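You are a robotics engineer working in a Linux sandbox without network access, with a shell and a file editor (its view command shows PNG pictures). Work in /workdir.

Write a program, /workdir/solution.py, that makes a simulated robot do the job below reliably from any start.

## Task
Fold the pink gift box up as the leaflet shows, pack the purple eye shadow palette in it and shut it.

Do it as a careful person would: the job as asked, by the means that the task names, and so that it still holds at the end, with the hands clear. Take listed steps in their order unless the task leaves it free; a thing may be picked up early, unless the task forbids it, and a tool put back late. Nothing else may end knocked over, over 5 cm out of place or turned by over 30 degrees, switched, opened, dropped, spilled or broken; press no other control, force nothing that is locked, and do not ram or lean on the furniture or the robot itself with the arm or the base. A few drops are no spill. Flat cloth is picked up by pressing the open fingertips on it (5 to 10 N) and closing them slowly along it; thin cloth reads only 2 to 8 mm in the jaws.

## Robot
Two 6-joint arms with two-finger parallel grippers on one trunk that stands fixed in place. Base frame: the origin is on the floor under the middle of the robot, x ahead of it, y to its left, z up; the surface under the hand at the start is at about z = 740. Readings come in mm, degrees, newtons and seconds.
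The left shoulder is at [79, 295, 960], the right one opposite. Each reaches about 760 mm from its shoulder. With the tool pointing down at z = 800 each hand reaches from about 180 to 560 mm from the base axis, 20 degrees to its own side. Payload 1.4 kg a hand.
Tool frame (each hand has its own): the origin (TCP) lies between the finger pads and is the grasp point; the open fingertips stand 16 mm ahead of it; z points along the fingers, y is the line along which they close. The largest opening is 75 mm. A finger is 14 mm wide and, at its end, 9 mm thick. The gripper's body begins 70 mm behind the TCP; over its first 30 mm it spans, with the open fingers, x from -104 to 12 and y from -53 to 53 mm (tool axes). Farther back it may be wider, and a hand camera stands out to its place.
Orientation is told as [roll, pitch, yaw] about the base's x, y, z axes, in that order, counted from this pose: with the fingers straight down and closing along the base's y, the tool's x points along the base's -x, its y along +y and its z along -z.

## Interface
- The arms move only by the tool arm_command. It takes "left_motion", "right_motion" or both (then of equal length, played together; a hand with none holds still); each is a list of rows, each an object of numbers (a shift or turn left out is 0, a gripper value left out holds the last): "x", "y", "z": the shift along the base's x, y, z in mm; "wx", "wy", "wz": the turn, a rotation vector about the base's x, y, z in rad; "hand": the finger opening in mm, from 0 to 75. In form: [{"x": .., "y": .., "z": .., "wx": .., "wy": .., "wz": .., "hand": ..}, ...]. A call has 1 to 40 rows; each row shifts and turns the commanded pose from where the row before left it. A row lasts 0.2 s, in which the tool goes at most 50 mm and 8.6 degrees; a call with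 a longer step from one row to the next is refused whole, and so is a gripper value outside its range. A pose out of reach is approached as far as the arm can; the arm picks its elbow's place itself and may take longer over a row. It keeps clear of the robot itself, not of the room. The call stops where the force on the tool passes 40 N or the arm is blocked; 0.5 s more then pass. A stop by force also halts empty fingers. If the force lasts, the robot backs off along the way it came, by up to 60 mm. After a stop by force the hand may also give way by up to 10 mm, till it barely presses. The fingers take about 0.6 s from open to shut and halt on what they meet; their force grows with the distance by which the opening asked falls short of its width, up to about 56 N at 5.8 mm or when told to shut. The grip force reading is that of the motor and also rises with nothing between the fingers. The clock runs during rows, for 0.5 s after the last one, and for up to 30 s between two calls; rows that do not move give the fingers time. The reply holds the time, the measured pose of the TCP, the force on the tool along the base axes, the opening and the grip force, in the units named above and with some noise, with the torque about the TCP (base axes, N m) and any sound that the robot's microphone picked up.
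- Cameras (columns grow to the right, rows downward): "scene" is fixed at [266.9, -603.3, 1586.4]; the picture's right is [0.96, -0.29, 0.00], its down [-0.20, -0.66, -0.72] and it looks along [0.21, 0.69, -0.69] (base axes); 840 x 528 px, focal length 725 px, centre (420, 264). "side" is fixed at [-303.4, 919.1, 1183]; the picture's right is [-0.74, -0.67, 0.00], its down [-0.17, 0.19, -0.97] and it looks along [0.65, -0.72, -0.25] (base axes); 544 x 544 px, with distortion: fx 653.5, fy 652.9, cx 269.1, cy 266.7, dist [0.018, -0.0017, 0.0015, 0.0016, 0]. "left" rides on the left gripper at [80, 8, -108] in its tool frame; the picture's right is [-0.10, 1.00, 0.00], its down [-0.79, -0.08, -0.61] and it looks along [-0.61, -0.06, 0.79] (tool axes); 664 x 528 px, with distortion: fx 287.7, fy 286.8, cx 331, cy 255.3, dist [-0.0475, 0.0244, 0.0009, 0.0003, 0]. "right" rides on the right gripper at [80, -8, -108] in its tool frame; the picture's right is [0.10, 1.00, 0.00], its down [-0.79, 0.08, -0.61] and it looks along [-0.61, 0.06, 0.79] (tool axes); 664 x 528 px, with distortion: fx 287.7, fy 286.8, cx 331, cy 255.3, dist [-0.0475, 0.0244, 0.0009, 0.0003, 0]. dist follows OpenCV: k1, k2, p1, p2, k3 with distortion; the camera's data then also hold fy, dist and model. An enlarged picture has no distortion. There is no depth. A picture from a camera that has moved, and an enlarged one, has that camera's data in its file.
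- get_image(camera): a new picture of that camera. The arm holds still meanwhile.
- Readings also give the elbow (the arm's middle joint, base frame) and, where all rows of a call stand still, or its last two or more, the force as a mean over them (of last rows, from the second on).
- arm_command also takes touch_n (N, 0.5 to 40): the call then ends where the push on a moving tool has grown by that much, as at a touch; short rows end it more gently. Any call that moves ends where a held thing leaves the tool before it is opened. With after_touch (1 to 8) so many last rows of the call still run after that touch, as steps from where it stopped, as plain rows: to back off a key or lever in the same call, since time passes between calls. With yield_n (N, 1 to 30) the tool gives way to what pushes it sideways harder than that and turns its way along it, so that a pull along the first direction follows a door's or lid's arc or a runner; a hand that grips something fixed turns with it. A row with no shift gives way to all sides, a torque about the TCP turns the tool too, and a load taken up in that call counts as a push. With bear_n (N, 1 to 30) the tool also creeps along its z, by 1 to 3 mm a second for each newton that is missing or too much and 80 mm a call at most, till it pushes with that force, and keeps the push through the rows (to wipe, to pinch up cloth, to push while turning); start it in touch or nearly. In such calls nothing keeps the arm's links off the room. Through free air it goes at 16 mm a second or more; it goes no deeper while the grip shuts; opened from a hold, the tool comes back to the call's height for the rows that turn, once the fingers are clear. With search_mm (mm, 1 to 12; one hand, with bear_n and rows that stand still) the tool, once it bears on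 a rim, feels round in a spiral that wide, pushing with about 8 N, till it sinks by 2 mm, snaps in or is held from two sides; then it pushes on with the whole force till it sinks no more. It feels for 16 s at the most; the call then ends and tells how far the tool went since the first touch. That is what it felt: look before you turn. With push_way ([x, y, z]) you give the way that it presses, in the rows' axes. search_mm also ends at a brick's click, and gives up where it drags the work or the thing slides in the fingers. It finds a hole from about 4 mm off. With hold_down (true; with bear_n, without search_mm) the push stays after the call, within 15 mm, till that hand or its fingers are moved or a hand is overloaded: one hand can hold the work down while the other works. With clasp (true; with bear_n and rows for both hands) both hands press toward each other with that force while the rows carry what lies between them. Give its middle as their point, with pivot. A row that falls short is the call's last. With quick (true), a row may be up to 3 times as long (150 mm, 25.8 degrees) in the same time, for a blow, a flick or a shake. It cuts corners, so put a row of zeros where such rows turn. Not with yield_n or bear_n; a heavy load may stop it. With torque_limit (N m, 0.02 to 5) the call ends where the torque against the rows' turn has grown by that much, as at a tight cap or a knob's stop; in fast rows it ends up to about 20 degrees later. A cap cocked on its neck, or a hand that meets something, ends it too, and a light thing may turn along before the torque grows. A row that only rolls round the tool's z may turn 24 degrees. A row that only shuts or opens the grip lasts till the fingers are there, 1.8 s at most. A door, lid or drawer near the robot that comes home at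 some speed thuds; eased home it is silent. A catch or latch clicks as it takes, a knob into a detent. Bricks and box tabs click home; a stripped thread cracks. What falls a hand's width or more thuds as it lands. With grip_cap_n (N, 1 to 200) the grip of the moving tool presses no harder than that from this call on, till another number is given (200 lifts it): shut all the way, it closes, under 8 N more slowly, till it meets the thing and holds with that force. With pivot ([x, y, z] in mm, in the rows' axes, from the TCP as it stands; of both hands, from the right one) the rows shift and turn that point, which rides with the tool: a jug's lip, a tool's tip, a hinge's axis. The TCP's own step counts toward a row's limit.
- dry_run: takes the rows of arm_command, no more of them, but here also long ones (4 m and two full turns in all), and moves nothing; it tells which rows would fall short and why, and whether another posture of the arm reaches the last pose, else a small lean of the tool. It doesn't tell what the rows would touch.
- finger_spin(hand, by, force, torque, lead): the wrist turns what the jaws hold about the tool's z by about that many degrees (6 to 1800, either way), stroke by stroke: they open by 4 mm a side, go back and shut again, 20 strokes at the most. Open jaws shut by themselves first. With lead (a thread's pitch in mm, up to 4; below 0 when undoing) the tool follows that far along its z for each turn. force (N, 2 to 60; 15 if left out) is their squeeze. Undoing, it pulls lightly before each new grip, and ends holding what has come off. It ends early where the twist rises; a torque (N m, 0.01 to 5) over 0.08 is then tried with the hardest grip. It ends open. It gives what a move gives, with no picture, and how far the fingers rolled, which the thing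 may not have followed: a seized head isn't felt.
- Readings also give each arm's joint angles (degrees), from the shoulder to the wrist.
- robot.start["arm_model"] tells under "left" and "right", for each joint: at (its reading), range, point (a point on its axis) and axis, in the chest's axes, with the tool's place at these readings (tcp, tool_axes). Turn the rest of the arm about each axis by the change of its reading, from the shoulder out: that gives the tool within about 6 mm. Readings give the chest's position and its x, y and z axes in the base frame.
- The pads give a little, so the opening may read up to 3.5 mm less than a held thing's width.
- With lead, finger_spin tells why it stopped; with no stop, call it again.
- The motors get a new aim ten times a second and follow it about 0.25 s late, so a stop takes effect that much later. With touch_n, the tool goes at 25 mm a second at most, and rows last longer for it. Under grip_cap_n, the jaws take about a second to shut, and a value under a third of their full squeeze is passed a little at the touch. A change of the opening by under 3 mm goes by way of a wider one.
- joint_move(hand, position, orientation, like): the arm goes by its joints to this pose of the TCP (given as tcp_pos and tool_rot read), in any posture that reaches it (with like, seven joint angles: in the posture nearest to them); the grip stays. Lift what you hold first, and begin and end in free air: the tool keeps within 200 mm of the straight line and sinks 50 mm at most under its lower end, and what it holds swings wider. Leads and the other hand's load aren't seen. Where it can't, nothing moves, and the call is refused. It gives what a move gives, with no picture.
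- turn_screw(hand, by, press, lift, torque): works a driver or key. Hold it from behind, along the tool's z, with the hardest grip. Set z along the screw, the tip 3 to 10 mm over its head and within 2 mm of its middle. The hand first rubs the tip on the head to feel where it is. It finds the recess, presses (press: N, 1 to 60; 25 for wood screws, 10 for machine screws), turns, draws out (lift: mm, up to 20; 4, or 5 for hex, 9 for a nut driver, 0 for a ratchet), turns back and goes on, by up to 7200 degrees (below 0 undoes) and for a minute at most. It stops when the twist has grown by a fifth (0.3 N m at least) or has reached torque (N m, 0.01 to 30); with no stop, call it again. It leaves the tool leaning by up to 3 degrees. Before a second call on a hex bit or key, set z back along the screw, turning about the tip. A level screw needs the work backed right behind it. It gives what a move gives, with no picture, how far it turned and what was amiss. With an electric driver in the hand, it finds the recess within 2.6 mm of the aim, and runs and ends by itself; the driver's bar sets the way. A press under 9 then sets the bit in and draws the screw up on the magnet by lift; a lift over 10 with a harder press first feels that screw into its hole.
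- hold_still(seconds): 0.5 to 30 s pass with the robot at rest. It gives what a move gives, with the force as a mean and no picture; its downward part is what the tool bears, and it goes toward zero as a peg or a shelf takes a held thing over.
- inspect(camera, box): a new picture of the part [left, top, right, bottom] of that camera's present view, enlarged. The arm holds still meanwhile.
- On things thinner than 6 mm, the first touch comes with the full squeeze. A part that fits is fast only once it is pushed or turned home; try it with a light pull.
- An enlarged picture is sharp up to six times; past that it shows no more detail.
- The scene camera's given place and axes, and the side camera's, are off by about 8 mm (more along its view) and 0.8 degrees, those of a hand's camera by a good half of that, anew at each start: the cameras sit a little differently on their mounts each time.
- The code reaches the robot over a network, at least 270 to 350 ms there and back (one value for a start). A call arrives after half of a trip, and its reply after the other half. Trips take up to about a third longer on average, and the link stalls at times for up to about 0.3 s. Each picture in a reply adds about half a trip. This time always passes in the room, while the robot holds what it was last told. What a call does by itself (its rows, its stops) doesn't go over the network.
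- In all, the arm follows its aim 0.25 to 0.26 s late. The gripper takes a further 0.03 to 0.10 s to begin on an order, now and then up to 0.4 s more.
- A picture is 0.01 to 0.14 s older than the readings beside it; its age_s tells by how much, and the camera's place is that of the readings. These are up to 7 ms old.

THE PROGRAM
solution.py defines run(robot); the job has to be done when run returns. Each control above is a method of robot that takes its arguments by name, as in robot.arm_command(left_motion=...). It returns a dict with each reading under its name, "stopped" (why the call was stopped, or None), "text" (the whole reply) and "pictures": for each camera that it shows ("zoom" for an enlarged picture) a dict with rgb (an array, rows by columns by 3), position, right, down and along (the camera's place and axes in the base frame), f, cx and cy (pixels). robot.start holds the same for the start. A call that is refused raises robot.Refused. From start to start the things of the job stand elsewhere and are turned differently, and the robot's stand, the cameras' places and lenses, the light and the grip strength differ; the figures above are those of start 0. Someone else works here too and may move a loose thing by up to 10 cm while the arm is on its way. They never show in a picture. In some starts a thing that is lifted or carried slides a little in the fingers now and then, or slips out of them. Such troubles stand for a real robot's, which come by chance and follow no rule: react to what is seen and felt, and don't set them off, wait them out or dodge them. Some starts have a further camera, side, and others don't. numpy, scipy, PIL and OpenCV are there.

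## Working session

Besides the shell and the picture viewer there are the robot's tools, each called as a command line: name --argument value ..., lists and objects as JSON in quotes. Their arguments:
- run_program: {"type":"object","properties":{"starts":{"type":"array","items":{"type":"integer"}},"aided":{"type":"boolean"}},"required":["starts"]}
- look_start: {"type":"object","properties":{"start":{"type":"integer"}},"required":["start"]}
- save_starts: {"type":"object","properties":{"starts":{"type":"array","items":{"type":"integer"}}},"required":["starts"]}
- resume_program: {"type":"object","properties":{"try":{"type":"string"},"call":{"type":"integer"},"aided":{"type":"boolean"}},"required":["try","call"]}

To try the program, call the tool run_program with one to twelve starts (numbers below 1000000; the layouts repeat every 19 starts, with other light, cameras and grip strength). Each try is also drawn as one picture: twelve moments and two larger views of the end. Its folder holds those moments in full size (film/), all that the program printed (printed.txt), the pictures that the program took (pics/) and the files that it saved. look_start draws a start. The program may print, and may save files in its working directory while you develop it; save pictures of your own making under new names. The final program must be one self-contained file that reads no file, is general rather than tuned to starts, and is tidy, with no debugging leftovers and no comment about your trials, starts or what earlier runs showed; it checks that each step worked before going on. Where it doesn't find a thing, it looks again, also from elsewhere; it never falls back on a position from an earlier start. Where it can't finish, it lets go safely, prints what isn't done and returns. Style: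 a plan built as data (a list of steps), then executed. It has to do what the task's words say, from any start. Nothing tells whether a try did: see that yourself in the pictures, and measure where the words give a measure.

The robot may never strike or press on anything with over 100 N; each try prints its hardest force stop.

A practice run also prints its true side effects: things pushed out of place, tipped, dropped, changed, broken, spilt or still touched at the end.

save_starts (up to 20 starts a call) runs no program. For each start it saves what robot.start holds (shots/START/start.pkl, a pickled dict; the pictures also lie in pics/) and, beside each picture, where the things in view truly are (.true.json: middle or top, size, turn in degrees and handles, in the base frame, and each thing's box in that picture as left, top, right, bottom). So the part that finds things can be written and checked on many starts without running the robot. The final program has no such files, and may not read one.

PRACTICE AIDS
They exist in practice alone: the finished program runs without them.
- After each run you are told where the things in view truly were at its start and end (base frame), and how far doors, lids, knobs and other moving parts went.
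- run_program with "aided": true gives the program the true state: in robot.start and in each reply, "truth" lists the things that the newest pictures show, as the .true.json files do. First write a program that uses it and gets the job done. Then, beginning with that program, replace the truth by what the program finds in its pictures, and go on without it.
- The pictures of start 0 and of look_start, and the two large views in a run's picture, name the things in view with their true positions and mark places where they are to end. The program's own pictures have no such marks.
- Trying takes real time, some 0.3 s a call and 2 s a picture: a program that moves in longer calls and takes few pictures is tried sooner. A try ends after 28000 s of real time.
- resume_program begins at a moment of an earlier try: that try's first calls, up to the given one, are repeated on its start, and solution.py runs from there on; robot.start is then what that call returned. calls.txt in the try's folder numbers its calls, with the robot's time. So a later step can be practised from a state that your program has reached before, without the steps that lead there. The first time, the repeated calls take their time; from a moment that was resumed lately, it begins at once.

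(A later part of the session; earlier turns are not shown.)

```bash
cd /workdir; ls; wc -l core.py vis.py track.py see.py hands.py skills.py job.py dev.py stub.py build.py; cat stub.py
```

```text
__pycache__
build.py
core.py
dev.py
feas.py
ghost.py
hands.py
job.py
lab.py
labjob.py
mont.py
old
pics
resume.txt
runs
see.py
shots
skills.py
solution.py
start0
stub.py
track.py
vdata.py
vdata2.py
vis.py
xlib.py
  343 core.py
  222 vis.py
  208 track.py
  134 see.py
  199 hands.py
  486 skills.py
  179 job.py
  101 dev.py
    8 stub.py
   19 build.py
 1899 total
import sys; sys.path.insert(0,'/workdir')
from dev import *
EXP={(373,186):[(5,-7,4)],(454,136):[(0,-19,0)],(517,168):[(10,-42,10)],(536,79):[(38,-10,0)],(532,152):[(15,-68,20)],(420,82):[(20,-25,15)]}
@session
def run(job):
    job.drops=EXP.get(tuple(int(v) for v in job.body.robot.box()[:2]),())
    say('EXP',job.drops)
    execute(job,PLAN)
```

```bash
cd /workdir; cat job.py
```

```text
from skills import *

FOR_SIDES, FOR_FRONT_EARS = vec(382, 113, 45), vec(336, 46, 19)
FOR_BACK_EARS, FOR_LID = vec(370, 108, -13), vec(376, 50, -5)


def clearance(place):
    """How far a palette that lies so stays from all the places that the blank will cover."""
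    P = rim_of(place, PALETTE)
    distances = [np.linalg.norm(P - CENTRE, axis=1).min() - 205]
    for box in (FOR_FRONT_EARS, FOR_BACK_EARS, FOR_LID):
        out = np.abs((P - box[:2]) @ rz(box[2])[:2, :2] - (0, 43)) - (82, 194)
        distances.append(np.where(out.max(1) > 0, np.linalg.norm(out.clip(0), axis=1), out.max(1)).min())
    return min(distances)


class Job(Folder):
    """The steps that need a choice, and the tests of whether a step is done."""

    def __init__(self, body, eyes):
        super().__init__(body, eyes)
        self.measured = self.squeezed = self.laid = False
        self.first_side, self.presses = None, 0

    def look(self, palette=False):
        self.search(self.eyes.find_box if self.measured else self.eyes.find_blank, "the box")
        if palette:
            self.search(self.eyes.find_palette, "the palette")
        self.show("LOOK")

    def at(self, place):
        return np.linalg.norm((self.eyes.box - place)[:2]) < 18 and abs(wrap(self.eyes.box[2] - place[2])) < 6

    def centred(self):
        return np.linalg.norm(self.eyes.middle() - CENTRE) < 30

    def measure(self):
        self.measure_arms()
        self.measured = True

    def can_carry(self, place, goal, most_lean, spare=3):
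        return any(self.palette_grips(place, goal, most_lean, spare))

    def palette_clear(self):
        return clearance(self.eyes.palette) > 4 and self.can_carry(self.eyes.palette, FOR_LID, 20)

    def park_palette(self):
        """Lays the palette on bare table that the blank will not need, within easy reach."""
        now, options = self.eyes.palette, []
        for place in np.array(list(product(range(330, 580, 10), range(-260, -30, 10), range(0, 180, 20))), float):
            room = min(clearance(place), self.eyes.room_for(place))
            options.append((min(room, 35) - np.linalg.norm((place - now)[:2]) / 50, room, place))
        options.sort(key=first, reverse=True)
        for least, lean in ((12, 10), (12, 20), (6, 20)):
            for _, room, place in options:
                if room > least and self.can_carry(place, FOR_LID, lean, 8) and self.can_carry(now, place, 30):
                    self.show("park", place, room)
                    return self.carry(*self.reach_palette(place))
        raise Trouble("there is no free place for the palette")

    def far_side(self):
        """The side that lies further from the robot at first: the table is sure to be under it."""
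        self.first_side = self.first_side or max(("sideL", "sideR"), key=lambda name: self.hinge(name)[0, 3])
        return self.first_side

    def front_rolled(self):
        return self.eyes.angles["front"] > 80 and self.eyes.curl() > 160

    def front_locked(self):
        """The tabs were heard to click home or, as a click can go unheard, were squeezed and pressed many times over."""
        return self.front_rolled() and not self.squeezed and self.presses >= (1 if self.body.clicks else 6)

    def lock_front(self):
        """Does what the front wall needs next: rolling over, pressing home, or squeezing once more."""
        press, self.squeezed = self.squeezed and self.front_rolled(), False
        if press:
            self.press_front()
            self.presses += 1
            self.eyes.angles.update(fearL=90, fearR=90)
            return
        if self.eyes.angles["front"] < 75:
            self.roll()
        else:
            self.squeeze_front()
        self.squeezed = True

    def pack(self):
        """Lays the palette in the middle of the box, unless it has slipped in and lies clear of the wings and the flap."""
        self.laid, (take, leave) = False, self.reach_palette(self.eyes.box)
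        x, y, _ = apply(inv(self.eyes.base()) @ flat(self.eyes.palette), PALETTE_CORNERS).T
        if np.abs(x).max() > 67 or y.min() < -40 or y.max() > 54:
            self.carry(take, shift(z=CARD) @ leave, 66 if np.hypot(x.mean(), y.mean()) < 50 else 75)
        self.laid = True

    def packed(self):
        return self.laid and np.linalg.norm((self.eyes.palette - self.eyes.box)[:2]) < 10

    def shut(self):
        return self.eyes.angles["back"] > 80 and self.eyes.angles["back"] + self.eyes.angles["lid"] > 176


Step = namedtuple("Step", "what act done tries place palette", defaults=(None, False))


def bent(name, least):
    return lambda job: job.eyes.angles[name] >= least


def folding(what, name, to, least, place):
    return Step(what, lambda job: job.fold(name, to), bent(name, least), 20, place)


def turning(what, name, to, least, place):
    return Step(what, lambda job: job.turn_ear(name, to), bent(name, least), 4, place)


PLAN = [
    Step("slide the blank to the middle", Job.drag, Job.centred, 6),
    Step("measure the arms", Job.measure, lambda job: job.measured, 3),
    Step("put the palette aside", Job.park_palette, Job.palette_clear, 6, palette=True),
    Step("fold the first side up", lambda job: job.fold(job.far_side(), 153), lambda job: bent(job.far_side(), 76)(job), 20),
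    folding("fold the left side up", "sideL", 153, 76, FOR_SIDES),
    folding("fold the right side up", "sideR", 153, 76, FOR_SIDES),
    turning("turn the left front ear in", "fearL", 135, 70, FOR_FRONT_EARS),
    turning("turn the right front ear in", "fearR", 135, 70, FOR_FRONT_EARS),
    turning("turn the left back ear in", "bearL", 156, 84, FOR_BACK_EARS),
    turning("turn the right back ear in", "bearR", 156, 84, FOR_BACK_EARS),
    Step("lift the inner wall", Job.lift_inner, lambda job: job.eyes.curl() >= 11, 12, FOR_BACK_EARS),
    Step("raise the front wall", Job.shovel, bent("front", 28), 3, FOR_BACK_EARS),
    Step("crease the top of the front wall", Job.nip, lambda job: job.eyes.curl() >= 48, 3, FOR_LID),
    Step("roll the front wall over the ears and click it home", Job.lock_front, Job.front_locked, 18, FOR_LID),
    folding("crease the left wing", "wingL", 160, 86, FOR_LID),
    folding("crease the right wing", "wingR", 160, 86, FOR_LID),
    folding("crease the flap", "flap", 115, 56, FOR_LID),
    Step("raise the back wall", Job.raise_lid, bent("back", 15), 3, FOR_LID),
    Step("stand the back wall up", Job.stand_back, bent("back", 40), 3),
    Step("pack the palette", Job.pack, Job.packed, 6, palette=True),
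    Step("shut the lid", Job.shut_lid, Job.shut, 4),
]


def carry_out(job, step):
    """Tries a step till a look shows that it is done, first bringing the box to where the arms can do it."""
    tries = moves = 0
    if job.eyes.box is None or step.palette:
        job.look(step.palette)
    while not step.done(job):
        if tries == step.tries or moves == 10:
            raise Trouble("it did not work in %d tries" % tries)
        try:
            if step.place is None or job.at(step.place):
                tries += 1
                job.show("step", step.what)
                step.act(job)
            else:
                moves += 1
                job.show("move", step.place)
                job.repose(step.place)
        except (Trouble, job.body.robot.Refused) as trouble:
            print("%s: %s" % (step.what, trouble))
            job.show("TROUBLE", trouble)
            job.let_go()
        job.look(step.palette)


def execute(job, plan):
    for number, step in enumerate(plan):
        try:
            carry_out(job, step)
        except (Trouble, job.body.robot.Refused) as trouble:
            job.let_go()
            print("Stopped, because %s. Not done: %s." % (trouble, "; ".join(left.what for left in plan[number:])))
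            return
    print("The box is folded, the palette is in it and the lid is shut.")


def run(robot):
    body = Body(robot)
    execute(Job(body, Eyes(body)), PLAN)
```

```bash
cd /workdir; cat track.py see.py
```

```text
from vis import *

CELL, AREA, WORKPLACE = 4, (0, -400, 900, 600), (290, -240, 640, 160)
LEAST_ANGLE, MOST_ANGLE = -6, 103
PALETTE = vec(48, 27, 18)
PALETTE_CORNERS = PALETTE * [(x, y, z) for x in (-1, 1) for y in (-1, 1) for z in (0, 1)]


def from_above(view, layer, z=TABLE + 2):
    """A layer of a picture as it lies on a level plane."""
    x, y = np.meshgrid(np.arange(AREA[0], AREA[2], CELL), np.arange(AREA[1], AREA[3], CELL))
    P = apply(inv(view.pose), np.dstack([x, y, 0 * x + z]))
    return np.float32(sample(np.float32(layer), view.project(P)) * (P[..., 2] > 20))


def rim_of(place, half):
    """Points around a rectangle that lies at a place."""
    return apply(flat(place), [(x * half[0], y * half[1], 0) for x, y in product((-1, 0, 1), repeat=2)])[:, :2]


def match(plan, outlines, size):
    """How well a shape, with nothing like it around it, fits at each cell of a plan."""
    shape = np.zeros((2 * size + 1, 2 * size + 1), np.uint8)
    for outline in np.int32((outlines / CELL + size) * 16):
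        cv2.fillConvexPoly(shape, outline, 1, shift=4)
    ring = cv2.dilate(shape, np.ones((7, 7))) - shape
    return cv2.matchTemplate(np.pad(plan, size), np.float32((shape - 0.7 * ring) / shape.sum()), cv2.TM_CCORR)


def summit(scores):
    _, best, _, cell = cv2.minMaxLoc(scores)
    return best, vec(*cell) * CELL + AREA[:2]


def climb(merit, place, sizes, centre=(0, 0, 0)):
    """Shifts a place, and turns it about a centre, in ever finer steps while its merit grows."""
    best = merit(place)
    for size in sizes:
        for _ in range(12):
            sway = np.radians(0.5) * apply(rz(place[2] - 90), centre)
            steps = size * np.array([(1, 0, 0), (0, 1, 0), (sway[0], sway[1], 0.5)])
            score, moved = max(((merit(p), p) for p in np.r_[place + steps, place - steps]), key=first)
            if score <= best:
                break
            best, place = score, moved
    return best, place


def search_table(views, angles, count=1):
    """The likeliest places on the table of the box folded so, each with a score up to 1."""
    plans, found = [from_above(view, view.pink) for view in views], []
    corners = (CORNERS @ frames(angles).transpose(0, 2, 1))[..., :3] - MIDDLE
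    for yaw in range(0, 360, 5):
        P, scores = apply(rz(yaw), corners), 0
        for view, plan in zip(views, plans):
            eye = view.pose[:3, 3] - (*CENTRE, TABLE)
            scores = scores + match(plan, eye[:2] + (P[..., :2] - eye[:2]) * eye[2] / (eye[2] - P[..., 2:]), 70)
        score, middle = summit(scores / len(views))
        found.append((score, vec(*middle - apply(rz(yaw), MIDDLE)[:2], wrap(yaw))))
    peaks = [f for i, f in enumerate(found) if f[0] >= max(found[i - 1][0], found[(i + 1) % len(found)][0])]
    return sorted(peaks, key=first, reverse=True)[:count]


def slide(views, place, angles):
    """Moves the box over the table while its drawing gets more like the pictures."""
    F = frames(angles)
    return climb(lambda p: sum(view.likeness(flat(p) @ F) for view in views), place, (12, 5, 2), MIDDLE)


def curled(curl):
    """How the two creases of the top strip share the inner wall's turn."""
    top = np.interp(curl, (0, 20, 62, 125, 180), (0, 5, 53, 57, 88))
    return {"top": top, "inner": curl - top}


def swing(views, place, angles, expected, moved):
    """Tries the creases at other angles; those that were not worked on need strong evidence to change."""
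    B, angles = flat(place), dict(angles)

    def merit(option):
        F = B @ frames({**angles, **option})
        doubt = sum(min(abs(a - expected[n]), 12) * (0.1 if n in moved else 15) for n, a in option.items())
        return sum(view.likeness(F) for view in views) - doubt

    def choose(options):
        kept = [{name: source[name] for name in options[0]} for source in (angles, expected)]
        angles.update(max(kept + options, key=merit))

    def choose_pair(option, coarse):
        likeliest = sorted(coarse, key=lambda pair: merit(option(*pair)))[-5:]
        choose([option(a + i, b + j) for a, b in likeliest for i, j in product((-3, -1.5, 0, 1.5, 3), (-5, -2.5, 0, 2.5, 5))])

    if "front" in moved:
        choose_pair(lambda front, curl: {"front": front, **curled(curl)}, product(range(0, 97, 5), range(0, 181, 9)))
    if "lid" in moved:
        choose_pair(lambda back, lid: {"back": back, "lid": lid}, product(range(0, 97, 6), range(0, 97, 8)))
    for name in sorted(HINGES, key=lambda n: n not in moved):
        if name == "inner":
            choose([curled(curl) for curl in range(0, 185, 3)])
        elif name != "top":
            choose([{name: a} for a in range(LEAST_ANGLE, MOST_ANGLE, 3 if name in moved else 6)])
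    return angles


def refine(views, place, angles, moved):
    """Fits the place, and the angles of the creases that have been bent, to the pictures' edges."""
    eyes = [inv(view.pose) for view in views]
    loose = [name for name in HINGES if name != "top" and (name in moved or angles[name])]

    def state(x):
        return place + x[:3], {**angles, **{name: angles[name] + change for name, change in zip(loose, x[3:])}}

    def model(x):
        shifted, turned = state(x)
        F, nods = flat(shifted) @ frames(turned), x[3 + len(loose):].reshape(-1, 2)
        return [twist(np.r_[0, 0, 0, nod, 0]) @ eye @ F for eye, nod in zip(eyes, nods)]

    spread = np.r_[4, 4, 2, [3 if name in moved else 1.5 for name in loose], [0.05] * 2 * len(views)]
    return state(fit(views, model, spread, (7, 4, 3))[0])


def silhouette(view, outlines):
    """The pixels that convex pieces cover, given by their corners in the base frame."""
    drawn = np.zeros(view.pink.shape, np.uint8)
    for corners in np.clip(view.project(apply(inv(view.pose), outlines)), -9999, 9999):
        cv2.fillConvexPoly(drawn, cv2.convexHull(np.int32(corners * 16)), 1, shift=4)
    return drawn


def agreement(views, place, angles):
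    """The share of the box's drawing and of the pink around it in which the two agree."""
    F, both, either = flat(place) @ frames(angles), 0, 1
    for view in views:
        drawn = silhouette(view, ((CORNERS + (0, 0, CARD / 2, 0)) @ F.transpose(0, 2, 1))[..., :3])
        near = cv2.dilate(drawn, np.ones((int(view.f[0] / 10),) * 2))
        both += ((view.pink > 0.5) & (drawn > 0)).sum()
        either += np.where(drawn, np.abs(view.pink) > 0.5, (view.pink > 0.5) & (near > 0)).sum()
    return both / either


def track(views, place, expected, moved):
    """How well the box can be fitted to the pictures from a guess, with its place and angles."""
    angles = expected
    for _ in range(3):
        place = slide(views, place, angles)[1]
        before, angles = angles, swing(views, place, angles, expected, moved)
        if max(abs(angles[name] - before[name]) for name in HINGES) < 10:
            break
    place, angles = refine(views, place, angles, moved)
    return agreement(views, place, angles), place, angles


def align(view, place, spread, reaches):
    """The correction of a camera's pose that a picture of the flat blank asks for, with its covariance."""
    F = inv(view.pose) @ flat(place) @ frames({})
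    x, covariance, miss = fit([view], lambda x: [inv(twist(x)) @ F], np.repeat(spread, 3), reaches, inner=False)
    good = len(miss) > 50 and np.mean(np.minimum(miss ** 2, 4)) < 0.5
    return (twist(x), covariance) if good else (None, None)


class TableView:
    """What a wide picture shows of the palette and of the bare table, by colours measured against the table's."""

    def __init__(self, view):
        self.view = view
        plans = [from_above(view, layer) for layer in (view.magenta, view.warmth, view.light, view.peak)]
        (left, right), (low, high) = (np.reshape(WORKPLACE, (2, 2)) - AREA[:2]).T // CELL
        magenta, warmth, light, peak = (plan[low:high, left:right] for plan in plans)
        table = (magenta < 0.1) & (warmth > 0.05) & (peak > 70)
        self.sees_table = table.sum() > 50
        usual = [np.median(layer[table]) if self.sees_table else 0 for layer in (magenta, warmth, light)]
        magenta, warmth, light = view.magenta - usual[0], view.warmth - usual[1], view.light - usual[2]
        self.purple = ramp(magenta, 0.12, 0.25) * ramp(warmth, 0.1, 0.02) * ramp(warmth, -0.34, -0.27)
        self.purple *= ramp(light + 2 * warmth, -0.6, -0.8) * ramp(light, -0.25, -0.45) * ramp(view.peak, 15, 30)
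        wood = (np.abs(magenta) < 0.1) & (np.abs(warmth) < 0.11)
        self.ground = (wood & (np.abs(light) < 0.6)) | ((view.pink > 0) & (light > -0.5))
        self.shadow = wood & (light > -1.3) & (light < 0)
        self.coloured = (magenta > 0.1) & (view.peak > 50)

    def covered(self, place, floor=0):
        return silhouette(self.view, [apply(flat(place) @ shift(z=floor), PALETTE_CORNERS)])

    def find_palette(self, known=None):
        """The place of a dark purple block with table or card around it; where it was last seen, less evidence will do."""
        plan, found = from_above(self.view, self.purple - 0.5 * self.ground, TABLE + PALETTE[2]), []
        for yaw in range(0, 180, 10):
            score, middle = summit(match(plan, apply(rz(yaw), [PALETTE_CORNERS[[0, 2, 6, 4]]])[..., :2], 20))
            found.append((score, vec(*middle, yaw)))
        mask = cv2.GaussianBlur(self.purple, (0, 0), 1) - 0.3
        place = climb(lambda p: mask[self.covered(p) > 0].sum(), max(found, key=first)[1], (6, 3, 1))[1]
        inside = self.covered(place)
        if not self.sees_table or inside.sum() < 200:
            return None
        around = cv2.dilate(inside, np.ones((int(np.sqrt(inside.sum()) / 2) + 3,) * 2)) > inside
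        least = 0.25 if known is not None and np.linalg.norm((place - known)[:2]) < 20 else 0.42
        return place if self.purple[inside > 0].mean() > least and (self.ground | self.shadow)[around].mean() > 0.5 else None

    def palette_share(self, place):
        """How much of a palette that lay in the box at this place shows purple."""
        inside = self.covered(place, CARD) > 0
        return self.purple[inside].sum() / max(1, inside.sum())

    def room(self, palette):
        """Plans of the distance to anything but bare table, and to anything beyond the workplace that may be tall."""
        bare = self.ground | (cv2.dilate(self.covered(palette), np.ones((15, 15))) > 0)
        free, low = (cv2.medianBlur(np.uint8(from_above(self.view, mask) > 0.5), 5) for mask in (bare, bare | self.coloured))
        low[:, :int(CENTRE[0] + 100 - AREA[0]) // CELL] = 1
        return [CELL * cv2.distanceTransform(plan, cv2.DIST_L2, 5) for plan in (free, low)]
from track import *

FINGER_ENDS = np.array([(x, y, 0) for x in (-7, 7) for y in (-8, 8)])
ZOOM = {"left": (370, 294), "right": (265, 211)}
PICTURE = vec(664, 528)


class Eyes:
    """What is known of the box and the palette, and the ways to find it out."""

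    def __init__(self, body):
        self.robot, self.arms = body.robot, body.arms
        self.box = self.palette = self.room = None
        self.angles, self.moved = dict.fromkeys(HINGES, 0.0), set()
        self.fix = {hand: np.eye(4) for hand in HANDS}
        self.shots, self.touches = [], []

    def base(self):
        return flat(self.box)

    def middle(self):
        return apply(self.base(), MIDDLE)[:2]

    def curl(self):
        """How far the inner wall is turned against the front wall."""
        return self.angles["top"] + self.angles["inner"]

    def camera(self, hand):
        return self.arms[hand].pose() @ self.arms[hand].camera()

    def view(self, camera):
        view = View(self.robot.get_image(camera=camera)["pictures"][camera])
        if camera in HANDS:
            view.pose = self.camera(camera)
        return view

    def close_view(self, hand):
        """An enlarged picture of the box from a hand's camera."""
        lens, size, pose = self.robot.start["pictures"][hand], vec(*ZOOM[hand]), self.camera(hand)
        P = apply(inv(pose) @ self.base(), (CORNERS @ frames(self.angles).transpose(0, 2, 1))[..., :3].reshape(-1, 3))
        uv = lens["f"] * P[:, :2] / np.maximum(P[:, 2:], 1) + (lens["cx"], lens["cy"])
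        corner = np.clip((uv.min(0) + uv.max(0) - size) / 2, 0, PICTURE - size).round()
        box = [int(side) for side in np.r_[corner, corner + size]]
        view = View(self.robot.inspect(camera=hand, box=box)["pictures"]["zoom"])
        view.pose = pose @ self.fix[hand]
        return view

    def find_blank(self, cameras=("scene", "left", "right")):
        """Finds the flat blank anywhere on the table."""
        found = []
        for camera in cameras:
            found += search_table([self.view(camera)], self.angles)
            if found[-1][0] > 0.9:
                break
        score, place = max(found, key=first)
        if score > 0.7:
            self.box = place
        return score > 0.7

    def find_box(self):
        """Follows the box from where it was; failing that, searches the table for it."""
        views = [self.close_view(hand) for hand in HANDS]
        fits = [track(views, self.box, self.angles, self.moved)]
        self.show("fit", views, fits[0])
        if fits[0][0] < 0.92:
            fits.append(track(views, fits[0][1], self.angles, HINGES))
        if max(map(first, fits)) < 0.88:
            wide = [self.view(hand) for hand in HANDS]
            guesses = [track(wide, place, self.angles, self.moved) for _, place in search_table(wide, self.angles, 3)]
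            known, self.box = self.box, max(guesses, key=first)[1]
            fits.append(track([self.close_view(hand) for hand in HANDS], self.box, self.angles, self.moved))
            self.box = known
        quality, place, angles = max(fits, key=first)
        if quality > 0.75:
            self.box, self.angles, self.moved = vec(*place[:2], wrap(place[2])), angles, set()
        return quality > 0.75

    def find_palette(self):
        """Finds the palette in the box or on the table, and notes where the table is free."""
        for camera in ("right", "scene", "left"):
            table = TableView(self.view(camera))
            in_box = camera == "right" and self.angles["back"] > 30 and table.palette_share(self.box) > 0.25
            place = self.box.copy() if in_box else table.find_palette(self.palette)
            if place is not None:
                self.palette, self.room = place, table.room(place)
                return True
        return False

    def room_for(self, place):
        """How much room the palette, and the hand that holds it, would have at a place."""
        distances = []
        for plan, half in zip(self.room, (PALETTE[:2] + (0, 8), (100, 40))):
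            x, y = np.int32((rim_of(place, half) - AREA[:2]) / CELL).T
            distances.append(plan[y.clip(0, plan.shape[0] - 1), x.clip(0, plan.shape[1] - 1)].min())
        return min(distances[0], 10 + 2 * distances[1])

    def survey(self, hand, view):
        """Measures the hand camera's pose over the flat blank and keeps it for the calibration."""
        arm, place = self.arms[hand], slide([view], self.box, self.angles)[1]
        correction, covariance = align(view, place, (15.0, 4.0), (40, 30, 15, 8, 4, 3))
        if correction is not None:
            weight = np.linalg.inv(np.linalg.cholesky(covariance + np.diag(np.repeat((0.5, 0.15), 3) ** 2)))
            self.shots.append((hand, arm.q.copy(), arm.levers(arm.q)[1], inv(flat(place)) @ view.pose @ correction, weight))

    def calibrate(self):
        """Fits the errors of both arms to the surveyed camera poses and the touches; returns what each still misses."""
        arms, guess = self.arms, self.box

        def split(x):
            return {h: CAL_MEAN + CAL_SPREAD * part for h, part in zip(HANDS, np.split(x[3:], 2))}, guess + x[:3] * (20, 20, 5)

        def misses(x):
            cal, box = split(x)
            seen = [weight @ untwist(inv(flat(box) @ pose) @ arms[h].true_pose(q, load, cal[h]) @ arms[h].camera(cal[h]))
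                    for h, q, load, pose, weight in self.shots]
            felt = [[2 * (apply(arms[h].true_pose(q, load, cal[h]), FINGER_ENDS)[:, 2].min() - TABLE - CARD)]
                    for h, q, load in self.touches]
            return seen + felt

        start = np.concatenate([np.zeros(3)] + [(arms[h].cal - CAL_MEAN) / CAL_SPREAD for h in HANDS])
        x = least_squares(lambda x: np.concatenate(misses(x) + [x]), start, max_nfev=6).x
        cal, self.box = split(x)
        for hand in HANDS:
            arms[hand].recalibrate(cal[hand])
        return np.array([np.linalg.norm(miss) for miss in misses(x)])

    def fix_cameras(self):
        """Takes out what error is left of the resting cameras' poses."""
        for hand in HANDS:
            correction = align(self.close_view(hand), self.box, (1.0, 0.3), (15, 8, 4, 3))[0]
            if correction is not None:
                self.fix[hand] = self.fix[hand] @ correction

    def show(self, *a): pass
```

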